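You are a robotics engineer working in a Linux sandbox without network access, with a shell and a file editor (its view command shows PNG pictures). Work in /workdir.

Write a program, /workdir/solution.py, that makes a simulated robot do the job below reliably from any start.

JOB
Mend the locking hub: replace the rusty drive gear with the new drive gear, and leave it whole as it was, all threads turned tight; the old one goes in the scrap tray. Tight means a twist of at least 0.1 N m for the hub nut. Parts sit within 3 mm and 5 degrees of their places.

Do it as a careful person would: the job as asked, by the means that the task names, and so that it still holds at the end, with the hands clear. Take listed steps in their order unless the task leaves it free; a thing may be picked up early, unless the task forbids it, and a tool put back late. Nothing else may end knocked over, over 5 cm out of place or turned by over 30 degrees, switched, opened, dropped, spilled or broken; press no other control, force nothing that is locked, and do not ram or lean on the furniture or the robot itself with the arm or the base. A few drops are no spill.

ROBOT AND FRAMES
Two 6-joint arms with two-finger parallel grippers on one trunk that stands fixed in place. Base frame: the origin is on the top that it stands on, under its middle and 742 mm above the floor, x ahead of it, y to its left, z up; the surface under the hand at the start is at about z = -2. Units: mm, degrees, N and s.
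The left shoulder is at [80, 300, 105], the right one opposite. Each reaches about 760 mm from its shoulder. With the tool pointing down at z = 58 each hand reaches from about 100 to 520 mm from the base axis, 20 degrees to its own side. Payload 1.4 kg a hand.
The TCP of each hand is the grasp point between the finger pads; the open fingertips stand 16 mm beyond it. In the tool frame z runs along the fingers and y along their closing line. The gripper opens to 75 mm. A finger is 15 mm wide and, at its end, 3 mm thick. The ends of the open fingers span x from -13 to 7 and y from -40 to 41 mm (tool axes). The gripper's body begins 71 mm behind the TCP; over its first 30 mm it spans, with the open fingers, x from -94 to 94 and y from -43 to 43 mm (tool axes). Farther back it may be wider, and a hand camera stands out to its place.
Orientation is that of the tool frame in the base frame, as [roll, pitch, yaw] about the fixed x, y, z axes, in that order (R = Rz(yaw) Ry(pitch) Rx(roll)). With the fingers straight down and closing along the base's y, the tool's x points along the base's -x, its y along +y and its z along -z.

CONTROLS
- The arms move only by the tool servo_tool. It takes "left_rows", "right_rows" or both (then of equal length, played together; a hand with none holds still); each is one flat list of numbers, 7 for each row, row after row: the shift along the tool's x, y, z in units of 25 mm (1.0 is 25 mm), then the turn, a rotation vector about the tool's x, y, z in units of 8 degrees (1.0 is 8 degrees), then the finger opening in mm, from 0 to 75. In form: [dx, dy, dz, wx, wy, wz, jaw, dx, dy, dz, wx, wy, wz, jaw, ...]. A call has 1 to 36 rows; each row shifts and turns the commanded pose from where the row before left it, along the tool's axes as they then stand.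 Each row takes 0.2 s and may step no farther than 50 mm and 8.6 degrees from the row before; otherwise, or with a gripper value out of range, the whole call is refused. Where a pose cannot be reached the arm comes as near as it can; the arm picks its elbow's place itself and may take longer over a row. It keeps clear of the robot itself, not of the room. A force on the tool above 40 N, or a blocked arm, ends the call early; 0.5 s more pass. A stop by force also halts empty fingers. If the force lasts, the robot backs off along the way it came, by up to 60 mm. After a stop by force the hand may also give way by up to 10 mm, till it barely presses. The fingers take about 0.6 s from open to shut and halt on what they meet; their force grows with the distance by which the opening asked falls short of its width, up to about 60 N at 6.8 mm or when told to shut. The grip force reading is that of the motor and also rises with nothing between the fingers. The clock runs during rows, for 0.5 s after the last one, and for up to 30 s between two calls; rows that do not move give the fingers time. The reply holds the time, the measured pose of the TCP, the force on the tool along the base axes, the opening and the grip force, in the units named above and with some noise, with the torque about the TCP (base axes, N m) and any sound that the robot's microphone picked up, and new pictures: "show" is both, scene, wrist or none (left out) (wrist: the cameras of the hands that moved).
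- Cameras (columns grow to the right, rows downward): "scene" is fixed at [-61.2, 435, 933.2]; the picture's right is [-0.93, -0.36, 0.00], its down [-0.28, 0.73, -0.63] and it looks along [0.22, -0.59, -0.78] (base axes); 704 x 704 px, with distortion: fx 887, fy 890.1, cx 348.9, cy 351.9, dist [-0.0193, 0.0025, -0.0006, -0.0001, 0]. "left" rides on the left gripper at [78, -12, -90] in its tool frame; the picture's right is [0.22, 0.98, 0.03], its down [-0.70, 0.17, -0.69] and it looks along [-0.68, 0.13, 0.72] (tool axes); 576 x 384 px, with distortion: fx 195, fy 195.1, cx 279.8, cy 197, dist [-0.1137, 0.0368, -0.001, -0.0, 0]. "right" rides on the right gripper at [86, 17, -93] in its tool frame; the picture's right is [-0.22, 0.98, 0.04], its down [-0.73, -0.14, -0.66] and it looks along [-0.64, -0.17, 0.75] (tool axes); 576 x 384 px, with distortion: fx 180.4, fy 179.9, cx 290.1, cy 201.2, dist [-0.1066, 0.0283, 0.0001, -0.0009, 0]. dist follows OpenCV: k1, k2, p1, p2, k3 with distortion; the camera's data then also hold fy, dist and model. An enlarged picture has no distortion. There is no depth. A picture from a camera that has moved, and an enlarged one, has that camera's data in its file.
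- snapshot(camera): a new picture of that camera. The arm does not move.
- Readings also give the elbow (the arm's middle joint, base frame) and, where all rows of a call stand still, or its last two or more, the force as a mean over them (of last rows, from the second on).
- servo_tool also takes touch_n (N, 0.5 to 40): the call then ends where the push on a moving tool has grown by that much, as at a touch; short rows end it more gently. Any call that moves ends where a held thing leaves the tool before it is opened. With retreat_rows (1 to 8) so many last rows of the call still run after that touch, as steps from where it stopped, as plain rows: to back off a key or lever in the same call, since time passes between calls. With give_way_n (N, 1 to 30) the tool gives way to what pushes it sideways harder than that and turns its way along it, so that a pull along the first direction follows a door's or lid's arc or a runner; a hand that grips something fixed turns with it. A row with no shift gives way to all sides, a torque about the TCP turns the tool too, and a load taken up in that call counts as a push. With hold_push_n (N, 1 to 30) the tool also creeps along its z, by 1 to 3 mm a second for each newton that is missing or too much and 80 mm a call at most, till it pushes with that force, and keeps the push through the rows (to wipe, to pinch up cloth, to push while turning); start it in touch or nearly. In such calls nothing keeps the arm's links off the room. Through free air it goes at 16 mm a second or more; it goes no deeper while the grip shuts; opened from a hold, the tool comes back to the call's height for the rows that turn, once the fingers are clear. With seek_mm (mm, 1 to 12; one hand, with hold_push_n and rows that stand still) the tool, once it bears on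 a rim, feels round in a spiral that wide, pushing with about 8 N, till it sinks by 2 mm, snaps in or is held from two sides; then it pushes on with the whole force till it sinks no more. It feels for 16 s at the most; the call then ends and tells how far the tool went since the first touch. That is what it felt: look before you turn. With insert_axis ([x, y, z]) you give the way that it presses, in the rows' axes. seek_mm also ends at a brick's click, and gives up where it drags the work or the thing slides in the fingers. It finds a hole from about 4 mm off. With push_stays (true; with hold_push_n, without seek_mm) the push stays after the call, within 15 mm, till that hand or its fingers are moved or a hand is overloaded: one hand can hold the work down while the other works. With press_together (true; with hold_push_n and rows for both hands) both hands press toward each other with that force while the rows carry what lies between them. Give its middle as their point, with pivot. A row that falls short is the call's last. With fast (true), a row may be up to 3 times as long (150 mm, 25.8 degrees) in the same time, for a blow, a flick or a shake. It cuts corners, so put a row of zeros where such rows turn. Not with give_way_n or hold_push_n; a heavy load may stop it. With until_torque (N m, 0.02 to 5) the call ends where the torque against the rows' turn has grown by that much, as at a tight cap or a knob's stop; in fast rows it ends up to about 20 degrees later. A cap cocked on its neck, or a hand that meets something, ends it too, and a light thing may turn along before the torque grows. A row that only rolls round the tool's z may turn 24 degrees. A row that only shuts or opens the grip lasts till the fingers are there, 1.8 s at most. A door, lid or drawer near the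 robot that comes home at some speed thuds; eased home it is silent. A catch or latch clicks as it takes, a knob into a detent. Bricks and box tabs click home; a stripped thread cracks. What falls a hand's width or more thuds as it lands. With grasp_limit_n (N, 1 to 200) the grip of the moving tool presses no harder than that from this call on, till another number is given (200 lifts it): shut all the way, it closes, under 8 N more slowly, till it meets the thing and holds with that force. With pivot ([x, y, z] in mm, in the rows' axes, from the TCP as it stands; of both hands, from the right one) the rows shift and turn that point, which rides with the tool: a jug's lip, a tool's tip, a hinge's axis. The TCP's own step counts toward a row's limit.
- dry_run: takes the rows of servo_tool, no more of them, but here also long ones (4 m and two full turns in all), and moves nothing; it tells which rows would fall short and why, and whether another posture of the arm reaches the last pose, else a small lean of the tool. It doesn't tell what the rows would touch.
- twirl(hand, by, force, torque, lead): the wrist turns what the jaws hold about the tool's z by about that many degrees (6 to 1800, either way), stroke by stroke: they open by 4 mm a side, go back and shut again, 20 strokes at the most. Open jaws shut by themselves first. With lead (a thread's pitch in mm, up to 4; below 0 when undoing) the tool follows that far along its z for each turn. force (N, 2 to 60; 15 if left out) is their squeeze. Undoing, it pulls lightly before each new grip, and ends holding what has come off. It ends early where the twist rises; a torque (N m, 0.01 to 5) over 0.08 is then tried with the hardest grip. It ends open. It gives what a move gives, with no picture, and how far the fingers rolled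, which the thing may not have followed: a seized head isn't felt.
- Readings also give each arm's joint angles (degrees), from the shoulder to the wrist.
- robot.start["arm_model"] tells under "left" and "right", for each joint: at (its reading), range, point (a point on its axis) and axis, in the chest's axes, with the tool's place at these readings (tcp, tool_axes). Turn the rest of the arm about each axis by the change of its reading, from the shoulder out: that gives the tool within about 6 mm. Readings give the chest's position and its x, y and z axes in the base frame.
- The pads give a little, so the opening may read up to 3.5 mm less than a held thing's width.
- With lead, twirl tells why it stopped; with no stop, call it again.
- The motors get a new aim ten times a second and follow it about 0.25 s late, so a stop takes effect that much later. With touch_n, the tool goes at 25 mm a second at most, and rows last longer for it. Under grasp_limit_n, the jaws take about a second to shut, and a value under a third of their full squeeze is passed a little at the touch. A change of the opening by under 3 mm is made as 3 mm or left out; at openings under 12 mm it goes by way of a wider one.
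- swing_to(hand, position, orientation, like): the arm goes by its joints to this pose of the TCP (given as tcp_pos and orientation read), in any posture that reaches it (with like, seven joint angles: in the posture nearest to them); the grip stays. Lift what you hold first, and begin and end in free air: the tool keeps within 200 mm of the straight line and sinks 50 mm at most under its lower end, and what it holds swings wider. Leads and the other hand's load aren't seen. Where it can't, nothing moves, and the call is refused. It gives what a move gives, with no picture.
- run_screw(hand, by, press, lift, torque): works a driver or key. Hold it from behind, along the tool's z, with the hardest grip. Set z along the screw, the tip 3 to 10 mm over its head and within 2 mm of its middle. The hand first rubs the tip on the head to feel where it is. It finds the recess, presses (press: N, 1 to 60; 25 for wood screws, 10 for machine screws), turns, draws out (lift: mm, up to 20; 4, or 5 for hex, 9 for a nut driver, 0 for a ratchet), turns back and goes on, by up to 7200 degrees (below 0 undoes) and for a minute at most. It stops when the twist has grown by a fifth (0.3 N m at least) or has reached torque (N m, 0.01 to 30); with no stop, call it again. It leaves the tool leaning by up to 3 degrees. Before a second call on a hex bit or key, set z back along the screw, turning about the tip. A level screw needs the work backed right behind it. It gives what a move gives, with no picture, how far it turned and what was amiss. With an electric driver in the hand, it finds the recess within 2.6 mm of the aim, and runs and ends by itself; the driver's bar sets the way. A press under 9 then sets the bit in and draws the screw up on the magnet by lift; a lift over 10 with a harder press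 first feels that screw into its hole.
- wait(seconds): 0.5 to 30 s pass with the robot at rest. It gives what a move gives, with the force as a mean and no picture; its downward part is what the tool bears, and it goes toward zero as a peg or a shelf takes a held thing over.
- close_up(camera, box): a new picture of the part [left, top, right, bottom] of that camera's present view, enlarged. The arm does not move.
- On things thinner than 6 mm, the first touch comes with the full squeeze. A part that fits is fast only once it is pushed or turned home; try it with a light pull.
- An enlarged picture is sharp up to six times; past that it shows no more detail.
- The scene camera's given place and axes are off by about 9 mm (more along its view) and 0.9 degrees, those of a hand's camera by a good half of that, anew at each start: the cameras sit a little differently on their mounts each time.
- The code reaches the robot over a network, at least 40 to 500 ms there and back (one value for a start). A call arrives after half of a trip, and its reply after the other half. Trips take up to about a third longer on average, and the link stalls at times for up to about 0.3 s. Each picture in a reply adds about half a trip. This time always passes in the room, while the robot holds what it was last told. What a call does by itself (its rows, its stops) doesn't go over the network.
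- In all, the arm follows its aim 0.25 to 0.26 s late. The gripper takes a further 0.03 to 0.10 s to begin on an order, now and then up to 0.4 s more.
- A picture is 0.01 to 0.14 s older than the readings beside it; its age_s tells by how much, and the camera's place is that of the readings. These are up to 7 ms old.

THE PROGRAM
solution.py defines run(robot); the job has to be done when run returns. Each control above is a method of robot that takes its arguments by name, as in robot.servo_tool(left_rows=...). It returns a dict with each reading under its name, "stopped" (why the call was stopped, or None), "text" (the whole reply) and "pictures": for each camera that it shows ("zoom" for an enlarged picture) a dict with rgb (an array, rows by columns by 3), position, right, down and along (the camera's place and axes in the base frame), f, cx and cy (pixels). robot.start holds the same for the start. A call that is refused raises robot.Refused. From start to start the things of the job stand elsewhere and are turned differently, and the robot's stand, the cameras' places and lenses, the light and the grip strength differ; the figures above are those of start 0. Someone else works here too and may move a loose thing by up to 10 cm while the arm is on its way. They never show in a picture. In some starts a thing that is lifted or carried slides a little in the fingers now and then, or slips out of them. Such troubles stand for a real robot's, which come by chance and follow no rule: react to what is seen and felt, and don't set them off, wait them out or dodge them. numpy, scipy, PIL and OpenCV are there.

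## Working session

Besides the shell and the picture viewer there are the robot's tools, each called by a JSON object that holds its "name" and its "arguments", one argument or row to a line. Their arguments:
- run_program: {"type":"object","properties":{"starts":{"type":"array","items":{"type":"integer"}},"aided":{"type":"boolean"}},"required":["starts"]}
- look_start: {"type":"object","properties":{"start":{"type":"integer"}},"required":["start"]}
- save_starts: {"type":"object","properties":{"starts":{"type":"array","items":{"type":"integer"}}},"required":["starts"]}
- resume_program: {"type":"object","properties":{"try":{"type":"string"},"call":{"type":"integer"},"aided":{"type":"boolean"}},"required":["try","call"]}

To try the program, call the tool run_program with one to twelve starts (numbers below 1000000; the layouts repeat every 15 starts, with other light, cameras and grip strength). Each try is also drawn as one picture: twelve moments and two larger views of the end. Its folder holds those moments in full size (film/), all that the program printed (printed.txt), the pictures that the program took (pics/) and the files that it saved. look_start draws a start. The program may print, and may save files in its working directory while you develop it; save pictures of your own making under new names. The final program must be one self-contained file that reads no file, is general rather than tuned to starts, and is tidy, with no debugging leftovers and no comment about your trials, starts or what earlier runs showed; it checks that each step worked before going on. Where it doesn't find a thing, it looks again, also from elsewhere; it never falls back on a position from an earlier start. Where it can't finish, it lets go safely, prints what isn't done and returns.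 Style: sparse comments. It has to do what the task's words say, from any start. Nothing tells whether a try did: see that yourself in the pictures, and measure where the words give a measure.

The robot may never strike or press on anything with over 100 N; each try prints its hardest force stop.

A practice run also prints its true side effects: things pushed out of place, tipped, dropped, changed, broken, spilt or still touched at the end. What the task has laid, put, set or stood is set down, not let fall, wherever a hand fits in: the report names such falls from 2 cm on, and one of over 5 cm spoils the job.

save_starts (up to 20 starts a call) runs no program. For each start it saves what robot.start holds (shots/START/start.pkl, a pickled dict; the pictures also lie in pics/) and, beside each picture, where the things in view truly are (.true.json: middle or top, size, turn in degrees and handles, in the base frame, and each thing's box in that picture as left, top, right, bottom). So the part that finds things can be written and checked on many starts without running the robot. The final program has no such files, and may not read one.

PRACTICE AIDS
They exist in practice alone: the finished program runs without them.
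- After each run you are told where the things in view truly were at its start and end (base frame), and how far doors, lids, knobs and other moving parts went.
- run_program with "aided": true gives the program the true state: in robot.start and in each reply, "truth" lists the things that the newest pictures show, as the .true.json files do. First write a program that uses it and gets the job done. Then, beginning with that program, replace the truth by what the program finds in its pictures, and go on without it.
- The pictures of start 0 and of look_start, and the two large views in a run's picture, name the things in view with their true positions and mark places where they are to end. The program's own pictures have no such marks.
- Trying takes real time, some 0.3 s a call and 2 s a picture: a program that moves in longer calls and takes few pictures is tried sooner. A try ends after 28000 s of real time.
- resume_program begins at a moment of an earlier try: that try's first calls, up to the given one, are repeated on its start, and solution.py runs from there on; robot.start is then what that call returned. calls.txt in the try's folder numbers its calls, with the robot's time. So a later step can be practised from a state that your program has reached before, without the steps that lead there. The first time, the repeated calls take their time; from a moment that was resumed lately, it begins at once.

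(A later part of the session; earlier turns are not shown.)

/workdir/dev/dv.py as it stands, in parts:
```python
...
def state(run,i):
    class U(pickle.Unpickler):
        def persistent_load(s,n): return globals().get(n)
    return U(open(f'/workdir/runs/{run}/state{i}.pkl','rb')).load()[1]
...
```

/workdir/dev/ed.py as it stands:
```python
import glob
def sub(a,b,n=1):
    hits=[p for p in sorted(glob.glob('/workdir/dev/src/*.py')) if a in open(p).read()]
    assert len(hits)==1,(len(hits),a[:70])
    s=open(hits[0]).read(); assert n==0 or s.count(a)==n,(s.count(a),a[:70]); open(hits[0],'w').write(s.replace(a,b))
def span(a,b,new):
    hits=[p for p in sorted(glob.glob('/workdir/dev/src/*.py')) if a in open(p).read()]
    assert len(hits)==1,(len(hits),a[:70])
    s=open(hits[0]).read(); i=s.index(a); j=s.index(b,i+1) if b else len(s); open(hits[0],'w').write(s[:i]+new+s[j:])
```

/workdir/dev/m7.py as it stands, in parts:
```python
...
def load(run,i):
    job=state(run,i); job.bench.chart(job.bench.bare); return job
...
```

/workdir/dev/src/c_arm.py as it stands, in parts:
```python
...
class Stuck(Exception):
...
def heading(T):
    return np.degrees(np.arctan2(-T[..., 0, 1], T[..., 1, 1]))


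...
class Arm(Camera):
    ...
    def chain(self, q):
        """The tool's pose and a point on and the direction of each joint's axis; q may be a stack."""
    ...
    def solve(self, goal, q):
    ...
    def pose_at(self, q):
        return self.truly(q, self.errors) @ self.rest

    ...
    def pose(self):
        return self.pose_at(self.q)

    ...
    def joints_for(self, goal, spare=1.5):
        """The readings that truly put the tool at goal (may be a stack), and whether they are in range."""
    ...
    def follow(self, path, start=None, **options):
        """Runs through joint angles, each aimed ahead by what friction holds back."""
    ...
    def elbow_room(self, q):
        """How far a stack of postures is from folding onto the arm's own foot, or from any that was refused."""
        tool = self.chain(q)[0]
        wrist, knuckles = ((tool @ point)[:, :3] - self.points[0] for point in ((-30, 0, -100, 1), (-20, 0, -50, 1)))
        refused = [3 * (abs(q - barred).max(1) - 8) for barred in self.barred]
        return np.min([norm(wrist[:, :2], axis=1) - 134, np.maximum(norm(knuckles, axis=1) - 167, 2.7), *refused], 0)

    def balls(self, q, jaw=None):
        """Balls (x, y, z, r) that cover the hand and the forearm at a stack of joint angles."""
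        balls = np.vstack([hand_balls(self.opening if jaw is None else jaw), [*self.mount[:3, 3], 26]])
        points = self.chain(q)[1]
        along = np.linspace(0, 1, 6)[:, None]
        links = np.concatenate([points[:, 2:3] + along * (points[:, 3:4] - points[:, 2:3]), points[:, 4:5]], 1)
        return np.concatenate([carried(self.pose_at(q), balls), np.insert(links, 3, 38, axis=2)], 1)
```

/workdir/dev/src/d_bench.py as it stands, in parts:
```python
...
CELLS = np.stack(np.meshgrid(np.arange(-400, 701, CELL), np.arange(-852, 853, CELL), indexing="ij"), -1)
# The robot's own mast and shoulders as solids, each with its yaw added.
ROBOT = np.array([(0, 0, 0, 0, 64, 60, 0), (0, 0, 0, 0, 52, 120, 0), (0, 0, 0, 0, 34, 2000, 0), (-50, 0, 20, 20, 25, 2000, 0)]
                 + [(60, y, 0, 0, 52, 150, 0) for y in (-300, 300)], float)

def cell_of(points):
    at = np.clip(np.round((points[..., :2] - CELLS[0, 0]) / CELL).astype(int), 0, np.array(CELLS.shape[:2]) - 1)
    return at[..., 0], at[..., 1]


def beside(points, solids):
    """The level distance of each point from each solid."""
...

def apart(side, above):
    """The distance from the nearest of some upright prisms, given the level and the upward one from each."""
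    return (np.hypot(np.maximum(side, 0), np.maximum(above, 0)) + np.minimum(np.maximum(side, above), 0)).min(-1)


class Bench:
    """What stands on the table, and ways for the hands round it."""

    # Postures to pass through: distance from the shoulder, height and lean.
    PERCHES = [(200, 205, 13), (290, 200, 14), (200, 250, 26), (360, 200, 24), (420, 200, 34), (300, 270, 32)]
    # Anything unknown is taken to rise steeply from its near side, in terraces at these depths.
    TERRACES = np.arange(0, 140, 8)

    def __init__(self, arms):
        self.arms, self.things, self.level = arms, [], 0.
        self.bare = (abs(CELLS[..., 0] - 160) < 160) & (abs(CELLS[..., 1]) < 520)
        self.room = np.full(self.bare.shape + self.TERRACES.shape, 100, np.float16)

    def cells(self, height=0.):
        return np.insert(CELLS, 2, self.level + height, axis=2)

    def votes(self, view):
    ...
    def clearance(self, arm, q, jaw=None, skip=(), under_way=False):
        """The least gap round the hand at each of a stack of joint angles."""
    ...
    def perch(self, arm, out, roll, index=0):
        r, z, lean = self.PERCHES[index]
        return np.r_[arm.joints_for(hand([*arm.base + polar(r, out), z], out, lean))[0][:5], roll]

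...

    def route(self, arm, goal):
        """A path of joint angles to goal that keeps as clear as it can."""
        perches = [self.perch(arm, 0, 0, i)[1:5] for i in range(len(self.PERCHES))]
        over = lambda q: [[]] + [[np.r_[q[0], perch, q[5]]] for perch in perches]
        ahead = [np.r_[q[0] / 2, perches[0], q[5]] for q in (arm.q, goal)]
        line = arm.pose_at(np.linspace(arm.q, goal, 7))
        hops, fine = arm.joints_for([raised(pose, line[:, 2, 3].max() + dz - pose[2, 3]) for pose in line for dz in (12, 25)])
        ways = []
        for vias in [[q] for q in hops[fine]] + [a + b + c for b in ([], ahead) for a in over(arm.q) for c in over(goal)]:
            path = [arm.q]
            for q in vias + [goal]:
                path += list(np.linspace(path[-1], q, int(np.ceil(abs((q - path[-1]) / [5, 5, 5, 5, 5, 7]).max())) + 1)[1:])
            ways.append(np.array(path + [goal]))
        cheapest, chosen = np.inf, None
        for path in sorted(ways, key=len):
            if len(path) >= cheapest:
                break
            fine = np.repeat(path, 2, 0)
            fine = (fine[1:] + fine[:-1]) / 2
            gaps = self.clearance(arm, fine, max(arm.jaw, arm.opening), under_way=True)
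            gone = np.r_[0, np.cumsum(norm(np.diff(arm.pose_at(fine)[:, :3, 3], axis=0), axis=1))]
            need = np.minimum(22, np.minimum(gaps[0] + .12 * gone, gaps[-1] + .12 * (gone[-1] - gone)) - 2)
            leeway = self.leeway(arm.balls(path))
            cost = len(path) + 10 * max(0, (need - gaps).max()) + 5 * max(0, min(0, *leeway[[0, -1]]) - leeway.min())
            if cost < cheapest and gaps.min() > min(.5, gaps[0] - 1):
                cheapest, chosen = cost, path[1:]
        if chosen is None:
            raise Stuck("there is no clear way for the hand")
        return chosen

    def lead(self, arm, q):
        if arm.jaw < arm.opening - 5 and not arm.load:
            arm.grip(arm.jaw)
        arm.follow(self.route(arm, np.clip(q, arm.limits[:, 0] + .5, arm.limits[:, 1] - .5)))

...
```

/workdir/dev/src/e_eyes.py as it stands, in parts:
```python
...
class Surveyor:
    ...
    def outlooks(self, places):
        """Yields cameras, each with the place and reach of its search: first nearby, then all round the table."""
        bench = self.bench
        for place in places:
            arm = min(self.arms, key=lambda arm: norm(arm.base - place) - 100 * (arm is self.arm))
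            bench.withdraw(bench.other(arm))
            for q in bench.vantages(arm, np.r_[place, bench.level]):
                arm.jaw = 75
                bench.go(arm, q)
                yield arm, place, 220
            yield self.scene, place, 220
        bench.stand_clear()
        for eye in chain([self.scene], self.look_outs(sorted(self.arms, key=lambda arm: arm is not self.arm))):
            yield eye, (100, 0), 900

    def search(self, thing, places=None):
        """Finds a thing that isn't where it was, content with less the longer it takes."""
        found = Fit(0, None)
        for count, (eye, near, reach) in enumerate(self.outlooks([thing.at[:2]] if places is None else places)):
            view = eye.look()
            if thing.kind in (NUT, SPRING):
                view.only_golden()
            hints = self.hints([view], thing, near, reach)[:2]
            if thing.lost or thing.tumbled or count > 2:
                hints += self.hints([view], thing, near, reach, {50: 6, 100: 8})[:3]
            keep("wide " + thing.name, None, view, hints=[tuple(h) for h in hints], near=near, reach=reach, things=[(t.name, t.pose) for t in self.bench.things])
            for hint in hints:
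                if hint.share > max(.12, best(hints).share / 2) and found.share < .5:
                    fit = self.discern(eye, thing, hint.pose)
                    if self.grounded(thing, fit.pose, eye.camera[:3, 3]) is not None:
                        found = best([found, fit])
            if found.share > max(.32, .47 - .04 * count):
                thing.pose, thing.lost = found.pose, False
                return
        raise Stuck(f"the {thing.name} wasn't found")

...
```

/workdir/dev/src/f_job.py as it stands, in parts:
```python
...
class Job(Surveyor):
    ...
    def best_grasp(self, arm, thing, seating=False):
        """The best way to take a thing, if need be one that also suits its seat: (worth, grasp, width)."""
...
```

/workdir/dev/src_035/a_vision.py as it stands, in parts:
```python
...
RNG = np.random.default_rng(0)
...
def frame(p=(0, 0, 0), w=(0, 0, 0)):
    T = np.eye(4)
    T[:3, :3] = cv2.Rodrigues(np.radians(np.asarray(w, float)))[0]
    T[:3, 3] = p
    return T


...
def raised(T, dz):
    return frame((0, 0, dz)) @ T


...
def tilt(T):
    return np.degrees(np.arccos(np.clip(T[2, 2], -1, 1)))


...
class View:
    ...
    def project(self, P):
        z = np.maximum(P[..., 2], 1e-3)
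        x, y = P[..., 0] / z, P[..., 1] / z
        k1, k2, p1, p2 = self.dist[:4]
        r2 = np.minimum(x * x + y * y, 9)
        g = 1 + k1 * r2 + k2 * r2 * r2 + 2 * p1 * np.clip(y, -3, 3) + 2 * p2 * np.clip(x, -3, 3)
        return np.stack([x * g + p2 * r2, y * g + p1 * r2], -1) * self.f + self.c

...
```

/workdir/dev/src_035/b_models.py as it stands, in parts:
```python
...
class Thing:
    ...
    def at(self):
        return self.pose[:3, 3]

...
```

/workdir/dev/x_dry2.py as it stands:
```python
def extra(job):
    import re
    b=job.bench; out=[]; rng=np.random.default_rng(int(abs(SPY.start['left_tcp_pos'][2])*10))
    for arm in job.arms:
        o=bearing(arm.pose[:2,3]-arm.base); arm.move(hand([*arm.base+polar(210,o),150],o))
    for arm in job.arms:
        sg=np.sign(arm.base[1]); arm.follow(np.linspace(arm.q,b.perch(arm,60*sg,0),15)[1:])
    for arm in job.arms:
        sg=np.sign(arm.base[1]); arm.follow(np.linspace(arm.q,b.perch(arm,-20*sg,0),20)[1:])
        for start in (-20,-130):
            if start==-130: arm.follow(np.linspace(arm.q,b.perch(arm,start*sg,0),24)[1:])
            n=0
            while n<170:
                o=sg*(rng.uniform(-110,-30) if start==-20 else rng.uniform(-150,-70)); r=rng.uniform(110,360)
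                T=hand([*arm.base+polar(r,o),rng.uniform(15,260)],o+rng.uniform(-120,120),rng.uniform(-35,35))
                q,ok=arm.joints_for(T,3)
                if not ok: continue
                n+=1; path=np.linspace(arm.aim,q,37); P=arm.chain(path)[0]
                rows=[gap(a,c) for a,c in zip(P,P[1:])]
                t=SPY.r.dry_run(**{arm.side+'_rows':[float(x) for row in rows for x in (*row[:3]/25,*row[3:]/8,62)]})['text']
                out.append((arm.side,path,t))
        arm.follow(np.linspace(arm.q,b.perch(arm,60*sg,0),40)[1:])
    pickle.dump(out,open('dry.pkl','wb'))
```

```bash
cd /workdir/dev && python3 - <<'E'
from ed import *
sub('''        r2 = np.minimum(x * x + y * y, 9)
''','''        r2 = np.minimum(x * x + y * y, .4 * (self.size / self.f) @ (self.size / self.f))
''')
sub('''        for place in places:
            arm = min(''','''        for place in places:
            yield from ((arm, place, 110) for arm in self.arms if norm(arm.pose[:2, 3] - place) < 40)
            arm = min(''')
sub('count > 2:','count > 3:')
E
cat > m8.py <<'E'
from dv import *
R=[]
for f in sorted(glob.glob('../runs/*/pics/000_[lr]*.json')):
    j=json.load(open(f)); R.append(tuple(np.round([j.get('f',j.get('fx')),*j['dist'][:2]],3)))
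R=np.array(sorted(set(R))); print(len(R))
for f,k1,k2 in R:
    rd=np.hypot(288,192)/f; r=np.linspace(0,np.sqrt(1.6)*rd,200); d=r*(1+k1*r*r+k2*r**4)
    if np.diff(d).min()<=0 or d[-1]<rd*1.02: print('BAD',f,k1,k2,rd,d.max(),d[-1])
print(R[::6].T)
job=state('039_start113',1); b=job.bench; L,Rr=job.arms
T=frame((-16.6,119.1,63.1)); T[:3,:3]=Rotation.from_euler('xyz',(178.9,-27.8,-161.5),degrees=True).as_matrix()
q=Rr.solve(T,Rr.joints_for(T)[0])[0]; balls=Rr.balls(q[None],57)[0]; print(q,balls[-7:].round())
g=beside(balls,ROBOT); print((np.hypot(np.maximum(g,0),np.maximum(balls[:,2:3]-ROBOT[:,5],0))-balls[:,3:]).min(0))
for a in job.arms: print(job.best_grasp(a,job.new)[0])
E
python3 m8.py
```

```text
88
BAD 243.6 -0.082 0.003 1.4209069065867939 1.3774954934419352 1.3774954934419352
BAD 246.5 -0.069 -0.0 1.4041903547445964 1.3895357027047788 1.3895357027047788
BAD 254.5 -0.087 0.003 1.3600507758135285 1.3225892660584166 1.3225892660584166
BAD 270.0 -0.094 0.002 1.2819737868316408 1.2431912803765166 1.2431912803765166
BAD 289.7 -0.083 -0.003 1.1947977992562755 1.2011485664749155 1.2011485664749155
BAD 295.5 -0.125 0.007 1.1713466072573366 1.1250523737325349 1.1250523737325349
[[143.6  156.8  164.2  166.8  171.7  173.3  176.2  180.4  184.2  186.6  189.7  194.   199.7  207.3  254.5 ]
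 [ -0.07  -0.06  -0.1   -0.06  -0.09  -0.1   -0.12  -0.11  -0.09  -0.06  -0.13  -0.13  -0.12  -0.13  -0.09]
 [  0.01   0.01   0.01   0.02   0.02   0.03   0.02   0.03   0.03   0.03   0.03   0.04   0.04   0.04   0.  ]]
[85.62 48.05 60.08 82.36 64.09 64.97] [[ 77. -84. 282.  38.]
 [ 80. -34. 278.  38.]
 [ 84.  16. 274.  38.]
 [ 88.  66. 270.  38.]
 [ 92. 116. 266.  38.]
 [ 96. 166. 262.  38.]
 [ 98. 192. 182.  38.]]
[ 14.62  20.31  13.78  35.14 172.5   32.59]
-57.0901514546172
-83.72855230802509
```

```bash
cd /workdir/dev && sed -i 's/\.4 \* (self.size/.45 * (self.size/' src/a_vision.py && python3 - <<'E'
import glob,json
for f in sorted(glob.glob('../runs/*/pics/000_[lr]*.json')):
    j=json.load(open(f))
    if j.get('f',j.get('fx'))>215 and f.split('/')[2]>'027': print(f.split('/')[2],f.split('_')[-1][:-5],j['f'],end='; ')
s=open('x_dry2.py').read()
s=s.replace("for start in (-20,-130):","for start in (-70,):").replace("if start==-130: arm.follow(np.linspace(arm.q,b.perch(arm,start*sg,0),24)[1:])","arm.follow(np.linspace(arm.q,b.perch(arm,start*sg,0),24)[1:]); arm.follow(np.linspace(arm.q,b.perch(arm,start*sg,0,4),24)[1:])")
s=s.replace("n<170","n<300").replace("(rng.uniform(-110,-30) if start==-20 else rng.uniform(-150,-70)); r=rng.uniform(110,360)","rng.uniform(-108,-80); r=rng.uniform(330,500)").replace("rng.uniform(15,260)","rng.uniform(15,200)")
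s=s.replace("        arm.follow(np.linspace(arm.q,b.perch(arm,60*sg,0),40)[1:])","        arm.follow(np.linspace(arm.q,b.perch(arm,start*sg,0),24)[1:]); arm.follow(np.linspace(arm.q,b.perch(arm,25*sg,0),40)[1:])").replace("60*sg","25*sg")
open('x_dry3.py','w').write(s)
E
./mk None 0 x_dry3.py
```

```text
028_start16 right 243.6; 029_start16 right 243.6; 032_start4 left 254.5; 033_start14 right 270.0; 035_start14 right 270.0; 035_start16 right 243.6; 037_start117 left 246.5; 039_start121 right 289.7; 039_start130 left 295.5; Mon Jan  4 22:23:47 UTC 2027
```

{"name": "run_program", "arguments": {
  "starts": [113],
  "aided": true
}}

```text
start 113: the program ran to its end; ended at 121 s after 616 calls; force stops 0; side effects: none; picture: runs/041_start113/film.png
truly, at the start (base frame, mm): new drive gear middle [-17.0, 118.0, 1.0], turned -81.0 degrees; hub cap middle [192.0, -42.0, 74.0], turned -78.0 degrees; hub nut middle [218.0, -36.0, 96.0], turned -144.0 degrees; hub nut middle [161.0, -18.0, 96.0], turned -6.0 degrees; hub nut middle [173.0, -76.0, 97.0], turned -97.0 degrees; washer rest middle [275.0, 204.0, 3.0], turned 148.0 degrees; brake cleaner can middle [476.0, 548.0, 93.0], turned -84.0 degrees; scrap tray middle [194.0, -428.0, 5.0], turned -91.0 degrees; brake cleaner can cap middle [476.0, 548.0, 189.0], turned -84.0 degrees; leaflet middle [490.0, 26.0, 124.0], turned -92.0 degrees; wheel studs box middle [676.0, -455.0, 18.0], turned -55.0 degrees; oxygen sensor box middle [678.0, 566.0, 19.0], turned 87.0 degrees
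truly, at the end (base frame, mm): new drive gear middle [-17.0, 118.0, 1.0], turned -81.0 degrees; hub cap middle [192.0, -42.0, 74.0], turned -78.0 degrees; hub nut middle [218.0, -36.0, 96.0], turned -144.0 degrees; hub nut middle [161.0, -18.0, 96.0], turned -6.0 degrees; hub nut middle [173.0, -76.0, 97.0], turned -97.0 degrees; scrap top [194.0, -428.0, -5.0], turned -91.0 degrees; scrap tray middle [194.0, -428.0, 5.0], turned -91.0 degrees; washer rest middle [275.0, 204.0, 3.0], turned 148.0 degrees; brake cleaner can cap middle [476.0, 548.0, 189.0], turned -84.0 degrees; brake cleaner can middle [476.0, 548.0, 93.0], turned -84.0 degrees; leaflet middle [490.0, 26.0, 124.0], turned -92.0 degrees
```

```bash
cd /workdir/dev && cat > m9.py <<'E'
from dv import *
import re,collections
R=[]
for run in ('038_start108','041_start113'):
  D=pickle.load(open(f'../runs/{run}/dry.pkl','rb')); job=state(run,0); A={a.side:a for a in job.arms}; S=[]
  print(collections.Counter((re.search(r'\(row (\d+): ([^;]*);',t) or [0,0,''])[2] for _,_,t in D))
  for side,path,t in D:
    m=re.search(r'\(row (\d+): ([^;]*);',t); k=int(m[1]) if m else 37
    S+=[(side,path[i],0) for i in range(max(5,k-12),k)]+([(side,path[k],1)] if m and 'body' in m[2] else [])
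  for side,arm in A.items():
    q=np.array([s[1] for s in S if s[0]==side]); bd=np.array([s[2] for s in S if s[0]==side])>0
    b=arm.balls(q,62); b[...,1]*=np.sign(arm.base[1]); R.append((q,bd,b,arm.elbow_room(q),0*bd+(run[1]=='4')))
q,bad,balls,er,far=(np.concatenate(x) for x in zip(*R)); pickle.dump((q,bad,balls,er,far),open('body.pkl','wb'))
k=er>3; q,bad,balls,far=q[k],bad[k],balls[k],far[k]
g=np.hypot(np.maximum(beside(balls,ROBOT),0),np.maximum(balls[...,2:3]-ROBOT[:,5],0))-balls[...,3:]; G=g.min((1,2))
print(bad.sum(),np.percentile(G[bad],[0,25,50,75,90,100]),(G[bad]>.8).sum(),(G[~bad]<.8).sum(),len(G))
for i in np.flatnonzero(bad&(G>.8))[::3][:25]:
    b,s=np.unravel_index(g[i].argmin(),g[i].shape); print(q[i].round(),round(G[i]),b-len(g[i]),s,balls[i,0,:3].round(),balls[i,-2:,:3].round().ravel(), balls[i,-8,:3].round())
E
python3 m9.py
```

```text
Counter({'': 390, "the arm would meet the robot's body": 290})
Counter({'': 288, "the arm would meet the robot's body": 274, 'the arm would meet the other arm': 38})
527 [-40.   -38.   -25.09  -8.78  -4.27  56.53] 19 5518 14211
[88. 36. 70. 64. 98. 58.] 3 -5 2 [  81. -120.   46.] [  78. -128.  307.   80. -180.  241.] [ -25. -105.  135.]
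[ 86.  48.  57.  72.  81. -71.] 14 -5 2 [ 127. -194.   15.] [  96. -168.  275.  100. -211.  203.] [ 197. -115.  107.]
[86. 28. 85. 39. 99. 17.] 5 -8 1 [  74. -180.   50.] [  85.  -91.  297.   89. -161.  250.] [ 51. -65. 104.]
[86. 27. 87. 35. 91.  2.] 10 -4 2 [  65. -183.   52.] [  88.  -88.  295.   93. -160.  252.] [ 73. -64. 102.]
[ 82.  45.  61.  65.  66. -69.] 17 -18 4 [  82. -151.   25.] [ 124. -153.  282.  131. -203.  215.] [ 191. -120.   87.]
[ 84.  46.  58.  61.  81. -32.] 12 -18 4 [  82. -170.   26.] [ 110. -160.  285.  117. -216.  223.] [147. -89. 103.]
[84. 49. 61. 81. 78. 47.] 7 -8 1 [  12. -121.   20.] [ 110. -166.  253.  113. -191.  173.] [-10. -78. 139.]
```

```bash
cd /workdir/dev && cat > m10.py <<'E'
from dv import *
q,bad,balls,er,far=pickle.load(open('body.pkl','rb')); k=er>3; q,bad,balls,far=q[k],bad[k],balls[k],far[k]
def G(*S):
    S=np.array([(*s,0) for s in S],float); return (np.hypot(np.maximum(beside(balls,S),0),np.maximum(balls[...,2:3]-S[:,5],0))-balls[...,3:])
foot=G((0,0,0,0,64,60),(0,0,0,0,52,120),(60,300,0,0,52,150)).min((1,2))
def rep(name,g): print(name,'missed',(g[bad]>.8).sum(),'lost',(g[~bad]<.8).sum(),np.sort(g[bad])[-5:].round())
for mast in ((-50,0,20,20,25,2000),(-50,0,15,15,25,2000),(-45,0,25,20,25,2000)):
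  for oth in ((60,-300,0,0,52,150),(60,-300,0,0,70,250),(60,-300,0,0,80,250),(60,-300,0,0,90,150),(60,-300,0,0,85,250)):
    g=np.min([foot,G(mast,oth).min((1,2))],0); rep((mast,oth),g)
g=np.min([foot,G((-50,0,20,20,25,2000),(60,-300,0,0,52,150)).min((1,2))],0)
for i in np.flatnonzero(bad&(g>.8))[::2][:25]: print(q[i].round(),round(g[i]),balls[i,0,:3].round(),balls[i,-2:,:3].round().ravel(), balls[i,-8,:3].round())
print('foot',np.percentile(foot[~bad],[0,.1,1,5]))
E
python3 m10.py
```

```text
((-50, 0, 20, 20, 25, 2000), (60, -300, 0, 0, 52, 150)) missed 27 lost 3257 [39. 41. 42. 43. 57.]
((-50, 0, 20, 20, 25, 2000), (60, -300, 0, 0, 70, 250)) missed 21 lost 3307 [19. 21. 23. 24. 39.]
((-50, 0, 20, 20, 25, 2000), (60, -300, 0, 0, 80, 250)) missed 19 lost 3429 [11. 13. 14. 15. 29.]
((-50, 0, 20, 20, 25, 2000), (60, -300, 0, 0, 90, 150)) missed 15 lost 3371 [ 5.  6.  7.  9. 19.]
((-50, 0, 20, 20, 25, 2000), (60, -300, 0, 0, 85, 250)) missed 12 lost 3538 [ 8.  9.  9. 10. 24.]
((-50, 0, 15, 15, 25, 2000), (60, -300, 0, 0, 52, 150)) missed 60 lost 2666 [39. 42. 43. 44. 57.]
((-50, 0, 15, 15, 25, 2000), (60, -300, 0, 0, 70, 250)) missed 54 lost 2716 [19. 21. 23. 24. 39.]
((-50, 0, 15, 15, 25, 2000), (60, -300, 0, 0, 80, 250)) missed 51 lost 2840 [13. 14. 15. 15. 29.]
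((-50, 0, 15, 15, 25, 2000), (60, -300, 0, 0, 90, 150)) missed 47 lost 2782 [ 7.  8.  9. 15. 19.]
((-50, 0, 15, 15, 25, 2000), (60, -300, 0, 0, 85, 250)) missed 44 lost 2960 [ 9.  9. 10. 15. 24.]
((-45, 0, 25, 20, 25, 2000), (60, -300, 0, 0, 52, 150)) missed 23 lost 3857 [36. 38. 39. 42. 57.]
((-45, 0, 25, 20, 25, 2000), (60, -300, 0, 0, 70, 250)) missed 17 lost 3907 [19. 21. 23. 24. 39.]
((-45, 0, 25, 20, 25, 2000), (60, -300, 0, 0, 80, 250)) missed 15 lost 4020 [ 9. 13. 14. 15. 29.]
((-45, 0, 25, 20, 25, 2000), (60, -300, 0, 0, 90, 150)) missed 11 lost 3964 [ 4.  5.  6.  7. 19.]
((-45, 0, 25, 20, 25, 2000), (60, -300, 0, 0, 85, 250)) missed 9 lost 4116 [ 5.  8.  9. 10. 24.]
[ 96.  -5. 129.  71. 101. -24.] 9 [ 74. 187.  51.] [ 37.  68. 281.  35.  49. 199.] [100. 219. 176.]
[ 92.  18.  87.  75.  92. -78.] 3 [107. -75.  97.] [ 47. -53. 350.  45. -92. 276.] [173. -17. 206.]
[88. 36. 70. 64. 98. 58.] 32 [  81. -120.   46.] [  78. -128.  307.   80. -180.  241.] [ -25. -105.  135.]
[ 92.  32.  77.  43.  83. -13.] 11 [  68. -196.   57.] [  49. -111.  305.   47. -181.  258.] [ 57. -68. 113.]
[ 86.  28.  85.  43.  67. -41.] 43 [  73. -184.   53.] [  85.  -91.  299.   89. -157.  247.] [122. -63.  99.]
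[ 86.  48.  57.  72.  81. -71.] 17 [ 127. -194.   15.] [  96. -168.  275.  100. -211.  203.] [ 197. -115.  107.]
[80. 52. 50. 73. 97. 55.] 38 [ 140. -142.   19.] [ 145. -172.  279.  153. -217.  209.] [  36. -142.  112.]
[ 86.  35.  77.  49. 110.  45.] 30 [ 104. -195.   32.] [  90. -120.  284.   94. -181.  227.] [  28. -108.   89.]
[86. 27. 87. 35. 91.  2.] 19 [  65. -183.   52.] [  88.  -88.  295.   93. -160.  252.] [ 73. -64. 102.]
[ 85.  28.  87.  37.  71. -32.] 39 [  36. -154.   42.] [  91.  -90.  286.   97. -159.  238.] [118. -67.  89.]
[ 82.  45.  61.  65.  66. -69.] 17 [  82. -151.   25.] [ 124. -153.  282.  131. -203.  215.] [ 191. -120.   87.]
[82. 37. 78. 44. 88. -5.] 31 [  93. -173.   16.] [ 121. -121.  270.  130. -185.  216.] [111. -64.  84.]
[ 81.  46.  59.  71.  66. -81.] 29 [  95. -139.   23.] [ 133. -157.  281.  140. -200.  210.] [ 207. -129.   85.]
[84. 49. 61. 81. 78. 47.] 7 [  12. -121.   20.] [ 110. -166.  253.  113. -191.  173.] [-10. -78. 139.]
foot [-26.   -26.   -15.22  -1.  ]
```

View /workdir/runs/039_start113/pics/000_scene.png

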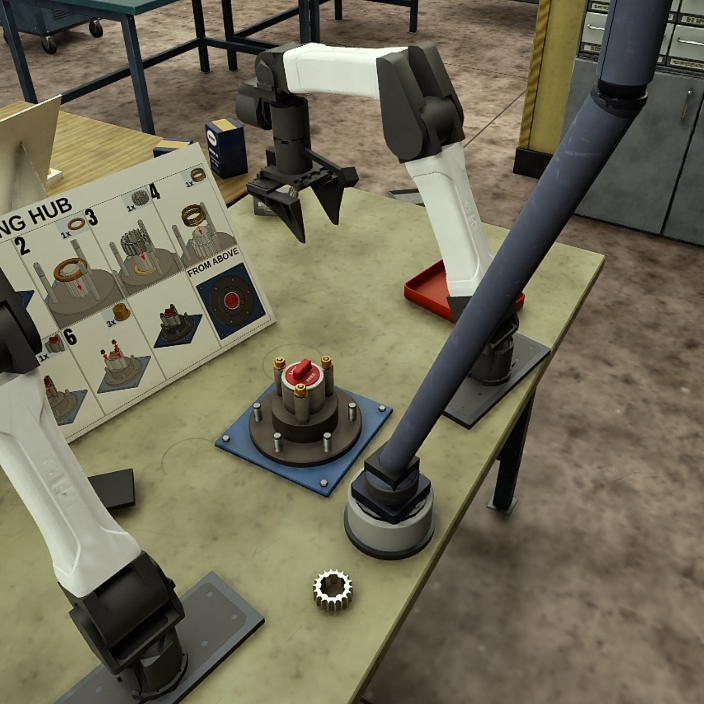

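```bash
cd /workdir/dev && cat > m10.py <<'E'
from dv import *
import itertools
q,bad,balls,er,far=pickle.load(open('body.pkl','rb'))
def G(*S):
    S=np.array([(*s,0) for s in S],float); return (np.hypot(np.maximum(beside(balls,S),0),np.maximum(balls[...,2:3]-S[:,5],0))-balls[...,3:]).min((1,2))
foot=G((0,0,0,0,64,60),(0,0,0,0,52,120),(60,300,0,0,52,150),(60,-300,0,0,52,150))
mast=G((-50,0,20,20,25,2000),(-15,0,0,0,34,330))
g0=np.minimum(foot,mast); k=g0>.8; print((bad&k).sum(),(~bad&k).sum(),(bad&k&(er>.8)).sum())
q,bad,balls,er=q[k],bad[k],balls[k],er[k]; res=[]
for a,r,top in itertools.product((90,105,120,135),(45,55,65,75),(30,45,60,75)):
    g=G((60,300,0,a,r,top),(60,-300,0,a,r,top)); res.append(((g[bad]>.8).sum(),(g[bad&(er>.8)]>.8).sum(),(g[~bad]<.8).sum(),a,r,top))
res=np.array(res)
for m in np.unique(res[:,1])[:12]: x=res[res[:,1]==m]; print(x[x[:,2].argmin()])
E
python3 m10.py
```

```text
49 9828 38
[  7   0 126  90  45  60]
[ 21  13 265 120  65  45]
[ 22  14 160  90  65  45]
[ 23  15 100  90  55  45]
[ 26  16  99 105  45  45]
[29 18 51 90 45 45]
[ 29  19 112 105  75  30]
[ 30  20  77 120  55  30]
[ 31  21  78 135  45  30]
[32 22 34 90 55 30]
[ 33  23  50 120  45  30]
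[ 34  24  31 105  45  30]
```

```bash
cd /workdir/dev && python3 - <<'E'
from ed import *
span("# The robot's own mast","\n\n\ndef cell_of",'''# The robot's own mast and shoulders, with the room that it keeps round them, as solids with their yaw added.
ROBOT = np.array([(0, 0, 0, 0, 64, 60, 0), (0, 0, 0, 0, 52, 120, 0), (-15, 0, 0, 0, 34, 330, 0), (-50, 0, 20, 20, 25, 2000, 0)]
                 + [(60, y, 0, *size, 0) for y in (-300, 300) for size in ((0, 52, 150), (90, 45, 60))], float)''')
span("        tool = self.chain(q)[0]\n","\n    def balls",'''        wrist = self.chain(q)[0] @ (-30, 0, -100, 1)
        refused = [3 * (abs(q - barred).max(1) - 8) for barred in self.barred]
        return np.min([norm(wrist[:, :2] - self.base, axis=1) - 134, *refused], 0)
''')
E
cat > m8.py <<'E'
from dv import *
for run in ('039_start113','039_start123','039_start122'):
 job=state(run,1); b=job.bench; P0=job.new.pose.copy()
 for d in ((0,0),(10,0),(0,-15),(30,30),(-30,30),(60,0),(-40,0)):
  job.new.pose=frame((*d,0))@P0; out=[]
  for a in job.arms:
    for x in job.arms: x.q=b.perch(x,25*np.sign(x.base[1]),0)
    w,g,wd=job.best_grasp(a,job.new); T=raised(job.new.pose@g,42); a.jaw=a.opening=wd+14; r=None
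    if w>-np.inf:
      q=a.joints_for(T)[0]
      try: p=b.route(a,q); r=(len(p),b.clearance(a,p,under_way=True).min().round(1))
      except Stuck as e: r='NOWAY',b.clearance(a,q[None],under_way=True)
      out.append((a.side,round(w),round(float(heading(T))),180-round(tilt(T)),r))
  print(run,job.new.at[:2].round(),out)
E
python3 m8.py | sed 's/np.float64//g'
```

```text
039_start113 [-26. 107.] [('left', -57, -80, 26, (41, (9.4)))]
039_start113 [-16. 107.] [('left', -38, 140, 1, ('NOWAY', array([20.22]))), ('right', -152, 5, 9, (25, (2.1)))]
039_start113 [-26.  92.] [('left', -69, -80, 26, ('NOWAY', array([2.77]))), ('right', -132, 5, 18, (24, (12.3)))]
039_start113 [  4. 137.] [('left', -41, 180, 1, (42, (12.1)))]
039_start113 [-56. 137.] [('left', -66, -80, 26, (41, (12.2)))]
039_start113 [ 34. 107.] [('left', -44, 140, 1, (32, (10.9))), ('right', -48, 20, 1, (26, (18.4)))]
039_start113 [-66. 107.] [('left', -100, -100, 26, (44, (3.5)))]
039_start123 [-41.  99.] [('left', -65, -80, 25, (42, (4.0))), ('right', -157, 0, 18, (25, (1.8)))]
039_start123 [-31.  99.] [('left', -57, -80, 25, (40, (2.6))), ('right', -141, 0, 18, (24, (9.3)))]
039_start123 [-41.  84.] [('left', -115, -90, 36, (44, (6.6)))]
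039_start123 [-11. 129.] [('left', -29, 160, 0, (42, (0.7)))]
039_start123 [-71. 129.] [('left', -111, -100, 25, (45, (3.5)))]
039_start123 [19. 99.] [('left', -109, -30, 0, (28, (23.0))), ('right', -105, 30, 0, (30, (2.9)))]
039_start123 [-81.  99.] [('left', -163, -120, 25, ('NOWAY', array([2.61])))]
039_start122 [168. 337.] [('left', -40, 48, 28, (7, (27.8)))]
039_start122 [178. 337.] [('left', -38, 48, 28, (7, (27.8)))]
039_start122 [168. 322.] [('left', -39, 48, 28, (7, (27.8)))]
039_start122 [198. 367.] [('left', -7, 68, 1, (8, (30.0)))]
039_start122 [138. 367.] [('left', -102, 48, 28, (7, (3.5)))]
039_start122 [228. 337.] [('left', -8, 108, 1, (14, (30.4)))]
039_start122 [128. 337.] []
```

```bash
cd /workdir/dev && python3 - <<'E'
from ed import *
span("    def route(self","    def lead(",'''    def hazard(self, arm, path):
        """What it costs that a path comes nearer to things than it need; BLOCKED and more where it meets them."""
        fine = np.repeat(path, 2, 0)
        fine = (fine[1:] + fine[:-1]) / 2
        gaps = self.clearance(arm, fine, max(arm.jaw, arm.opening), under_way=True)
        gone = np.r_[0, np.cumsum(norm(np.diff(arm.pose_at(fine)[:, :3, 3], axis=0), axis=1))]
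        need = np.minimum(22, np.minimum(gaps[0] + .12 * gone, gaps[-1] + .12 * (gone[-1] - gone)) - 2)
        short, leeway = np.maximum(need - gaps, 0), self.leeway(arm.balls(path))
        return (10 * short.max() + 10 * short.mean() + 5 * max(0, min(0, *leeway[[0, -1]]) - leeway.min())
                + self.BLOCKED * (gaps.min() < min(.5, gaps[0] - 1)))

    def route(self, arm, goal):
        """A path of joint angles to goal: the best of some plain ways, bent at random while that clears it."""
        perches = [self.perch(arm, 0, 0, i)[1:5] for i in range(len(self.PERCHES))]
        over = lambda q: [[]] + [[np.r_[q[0], perch, q[5]]] for perch in perches]
        ahead = [np.r_[q[0] / 2, perches[0], q[5]] for q in (arm.q, goal)]
        line = arm.pose_at(np.linspace(arm.q, goal, 7))
        hops, fine = arm.joints_for([raised(pose, line[:, 2, 3].max() + dz - pose[2, 3]) for pose in line for dz in (12, 25)])
        ways = [[q] for q in hops[fine]] + [a + b + c for b in ([], ahead) for a in over(arm.q) for c in over(goal)]
        cost, chosen = np.inf, None
        for path in sorted((thread([arm.q, *vias, goal]) for vias in ways), key=len):
            if len(path) < cost and (other := len(path) + self.hazard(arm, path)) < cost:
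                cost, chosen = other, path
        vias = chosen[np.linspace(0, len(chosen) - 1, 12).round().astype(int)][1:-1]
        for _ in range(400):
            if cost < len(chosen) + 40:
                break
            bend = np.exp(-((np.arange(10) - RNG.uniform(0, 9)) / RNG.uniform(1, 3)) ** 2)
            bent = np.clip(vias + np.outer(bend, RNG.normal(0, (4, 5, 5, 7, 7, 15))), *(arm.limits + (1, -1)).T)
            path = thread([arm.q, *bent, goal])
            if (other := len(path) + self.hazard(arm, path)) < cost:
                cost, chosen, vias = other, path, bent
        if cost > self.BLOCKED:
            raise Stuck("there is no clear way for the hand")
        return chosen[1:]

''')
sub('''def apart(side''','''def thread(postures):
    """Small, even steps through a list of postures."""
    legs = [np.linspace(a, b, int(abs((b - a) / [5, 5, 5, 5, 5, 7]).max()) + 2)[1:] for a, b in zip(postures, postures[1:])]
    return np.vstack([postures[0], *legs])


def apart(side''')
sub('''    TERRACES = np.arange(0, 140, 8)
''','''    TERRACES = np.arange(0, 140, 8)
    BLOCKED = 5000
''')
E
sed -i 's/      try: p=b.route(a,q); r=(len(p),/      try: t=time.time(); p=b.route(a,q); r=(round(time.time()-t,1),len(p),round(b.hazard(a,p)),/' m8.py; python3 m8.py | sed 's/np.float64//g'
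```

```text
039_start113 [-26. 107.] [('left', -57, -80, 26, (3.7, 42, 10, (17.2)))]
039_start113 [-16. 107.] [('left', -38, 140, 1, (4.5, 35, 19, (20.2))), ('right', -152, 5, 9, (0.0, 24, 0, (2.1)))]
039_start113 [-26.  92.] [('left', -69, -80, 26, (3.5, 36, 21, (2.4))), ('right', -132, 5, 18, (0.0, 23, 0, (12.3)))]
039_start113 [  4. 137.] [('left', -41, 180, 1, (3.1, 42, 12, (18.5)))]
039_start113 [-56. 137.] [('left', -66, -80, 26, (3.5, 41, 29, (12.2)))]
039_start113 [ 34. 107.] [('left', -44, 140, 1, (3.1, 33, 31, (11.3))), ('right', -48, 20, 1, (0.1, 25, 0, (18.4)))]
039_start113 [-66. 107.] [('left', -100, -100, 26, (3.4, 39, 35, (3.5)))]
039_start123 [-41.  99.] [('left', -65, -80, 25, (4.4, 45, 0, (8.2))), ('right', -157, 0, 18, (0.0, 24, 0, (1.8)))]
039_start123 [-31.  99.] [('left', -57, -80, 25, (12.4, 42, 17, (8.2))), ('right', -141, 0, 18, (0.0, 23, 0, (9.3)))]
039_start123 [-41.  84.] [('left', -115, -90, 36, (3.5, 44, 20, (6.6)))]
039_start123 [-11. 129.] [('left', -29, 160, 0, (3.1, 41, 5, (22.0)))]
039_start123 [-71. 129.] [('left', -111, -100, 25, (3.8, 46, 9, (3.5)))]
039_start123 [19. 99.] [('left', -109, -30, 0, (0.2, 27, 0, (23.0))), ('right', -105, 30, 0, (0.2, 29, 0, (2.9)))]
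039_start123 [-81.  99.] [('left', -163, -120, 25, (3.4, 46, 11, (2.6)))]
039_start122 [168. 337.] [('left', -40, 48, 28, (0.0, 6, 0, (27.8)))]
039_start122 [178. 337.] [('left', -38, 48, 28, (0.0, 6, 0, (27.8)))]
039_start122 [168. 322.] [('left', -39, 48, 28, (0.0, 6, 0, (27.8)))]
039_start122 [198. 367.] [('left', -7, 68, 1, (0.0, 7, 0, (30.0)))]
039_start122 [138. 367.] [('left', -102, 48, 28, (0.0, 6, 0, (3.5)))]
039_start122 [228. 337.] [('left', -8, 108, 1, (0.0, 13, 0, (30.4)))]
039_start122 [128. 337.] []
```

```bash
cd /workdir/dev && ./lg 039_start105 578 597 | cut -c1-130; echo; ./lg 039_start114 160 185 b | cut -c1-150; echo; for r in 105:754 108:639 108:1257; do ./lg 039_start${r%:*} ${r#*:} ${r#*:} | head -1 | cut -c1-100;  ./lg 039_start${r%:*} ${r#*:} $((${r#*:}+22)) b | grep -v TROUBLE | head -6| cut -c1-140; done
```

```text
#579 se r 5  p=304.9,-294.8,27.6 o=178.0,0.4,-116.1 F=0.0,0.4,0.1 j=25.8 g=0.1
#580 se r 2  p=303.1,-294.2,25.8 o=177.8,0.2,-116.0 F=1.0,0.5,0.1 j=25.8 g=0.1
inspect nut right 0.61 [ 0.49  1.46 -0.11  0.26 -0.22  0.1 ]
#582 se r 2  p=303.1,-292.9,18.2 o=178.0,0.7,-116.0 F=-0.3,1.4,0.5 j=25.8 g=0.0
#583 se r 2  p=303.7,-292.4,15.6 o=178.0,0.7,-115.9 F=0.4,-1.1,0.4 j=25.8 g=0.1
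#584 se r 2  p=301.8,-292.3,14.3 o=177.6,-0.1,-115.6 F=-1.2,-0.8,0.2 j=25.8 g=0.0
#585 se r 1 40 p=301.0,-292.9,13.7 o=177.3,-0.2,-115.8 F=0.4,-0.1,0.2 j=15.3 g=38.4
picked nut 15.3 11.99
#586 se r 1 200 p=301.0,-292.8,13.7 o=177.3,-0.2,-115.7 F=-0.4,-0.3,0.1 j=26.2 g=0.1
TROUBLE Stuck('the fingers missed the nut') [('fasten', 1724), ('install', 1605), ('fetch', 1544), ('pick', 1410)]
#587 se r 1 200 p=301.0,-292.9,13.7 o=177.4,-0.2,-115.7 F=0.0,-0.3,0.2 j=34.3 g=0.1
#588 se r 16  p=305.4,-292.1,133.3 o=177.6,-0.2,-115.7 F=0.0,0.0,-0.7 j=34.3 g=0.0
#589 se r 1 200 p=305.0,-292.3,134.4 o=177.6,-0.2,-115.7 F=0.4,-0.5,-0.5 j=26.2 g=0.1
#590 se r 10  p=303.5,-294.3,61.7 o=179.0,-0.9,-175.9 F=0.6,-0.3,0.3 j=26.2 g=0.1
inspect nut right 0.76 [-2.42 -0.77  0.21 -0.1  -0.01  1.31]
#592 se r 5  p=301.3,-294.8,28.7 o=178.7,-1.5,-174.6 F=0.7,-0.6,0.4 j=26.2 g=0.1
#593 se r 2  p=299.2,-294.4,26.1 o=178.5,-1.7,-174.5 F=-0.5,0.2,1.2 j=26.2 g=0.0
#594 se r 2  p=299.2,-294.1,26.2 o=178.1,-1.6,-174.5 F=0.1,0.3,-0.2 j=26.2 g=0.1
inspect nut right 0.5 [ 0.27  0.24 -0.74  0.23  0.34 -0.61]
#596 se r 2  p=300.6,-293.8,17.5 o=178.2,-1.3,-175.2 F=0.1,-0.1,1.1 j=26.2 g=0.0
#597 se r 2  p=298.8,-293.8,15.7 o=178.2,-1.6,-175.3 F=-0.2,0.6,0.3 j=26.2 g=0.0

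lowered -1.65
inspect nut right 0.73 [-0.48  0.04  1.07 -0.68 -0.33  0.35]
=== step 3 begins after call 165 cpu 23 rss 282
behold right 0.82 0.78 [0.13 2.1  0.41 0.25 0.03 0.42]
inspect nut right 0.63 [-0.02  0.13 -0.43 -0.12  0.01 -0.11]
inspect nut right 0.21 [-0.45  1.81 -0.63 -0.   -0.05  0.11]
TROUBLE Stuck("a nut isn't on its stud") [('remove', 1551), ('unscrew', 1707), ('take_nut', 1687), ('gauge', 1670)]
behold right 0.8 0.79 [ 0.57  3.28  0.71  0.49 -0.18 -0.01]
inspect nut right 0.56 [-0.26 -0.08  0.35 -0.06 -0.09  0.26]
behold right 0.83 0.8 [-2.19  1.39 -1.21  0.41  0.46 -0.33]
inspect nut right 0.66 [ 0.32  0.1  -0.53 -0.13  0.01 -0.4 ]
inspect nut right 0.5 [-0.26  1.3   1.41  0.06  0.08  0.62]
stroke 104.86 4 65.28 188.66 11.3 [ 0.4   0.69  0.31 -0.02  0.14 -0.21] ('T', [163.0, -93.0, 96.0], -87.0, 0)

#754 se r 36  p=273.0,-176.4,109.1 o=175.2,1.6,151.3 F=0.5,0.3,-0.3 j=0.0 g=20.5 !! stopped in row 1
discern nut right 0.54 [ 384.42 -169.47    7.94] [ 378.54 -167.68   10.  ] 103.6 ('T', [378.0, -177.0, 5.0], 8.0, 103)
inspect nut right 0.48 [ 3.81 -1.28 -4.26  0.12 -0.97  0.87]
inspect nut right 0.42 [-0.75 -0.7  -0.05  0.04  0.52 -0.17]
picked nut 15.3 14.56
inspect nut right 0.55 [-0.05  1.09 -1.02  0.28  0.96 -0.01]
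park nut [ 197.28 -578.1 ] 0
#639 se r 9  p=315.8,2.9,64.4 o=-178.6,-0.4,-51.1 F=0.8,2.6,-0.7 j=0.0 g=35.0 !! stopped in row 9 (r
discern new gear right 0.81 [288.72 -11.84  14.21] [291.83  -6.79   9.04] 0.52 ('T', [297.0, -11.0, 8.0], -52.0, 0)
inspect new gear right 0.7 [ 2.03 -2.22  1.75  0.09 -0.12  0.5 ]
inspect new gear right 0.55 [ 0.41 -0.59  0.38 -0.01  0.17 -0.03]
picked new gear 49.0 49.19
inspect new gear right 0.56 [-0.43 -0.15  2.04 -0.03  0.39  0.05]
behold right 0.89 0.89 [-1.31  0.01 -0.12 -0.04  0.16  0.07]
#1257 se r 18  p=225.6,-158.6,81.3 o=-179.7,1.5,-172.2 F=-0.9,-1.2,-1.3 j=0.0 g=4.0 !! stopped in ro
discern nut right 0.79 [ 216.64 -181.77    8.87] [ 220.69 -177.29    4.49] 0.42 ('T', [231.0, -178.0, 2.0], 152.0, 0)
inspect nut right 0.85 [-1.24 -3.12  0.3   0.11  0.06  0.43]
inspect nut right 0.64 [-0.6   0.47  0.01  0.48  0.08 -0.46]
picked nut 13.1 13.48
inspect nut right 0.46 [-0.45 -0.23 -0.16 -0.35 -0.6   0.25]
behold right 0.85 0.81 [-3.9  -0.29 -1.42 -0.03  0.64 -0.04]
```

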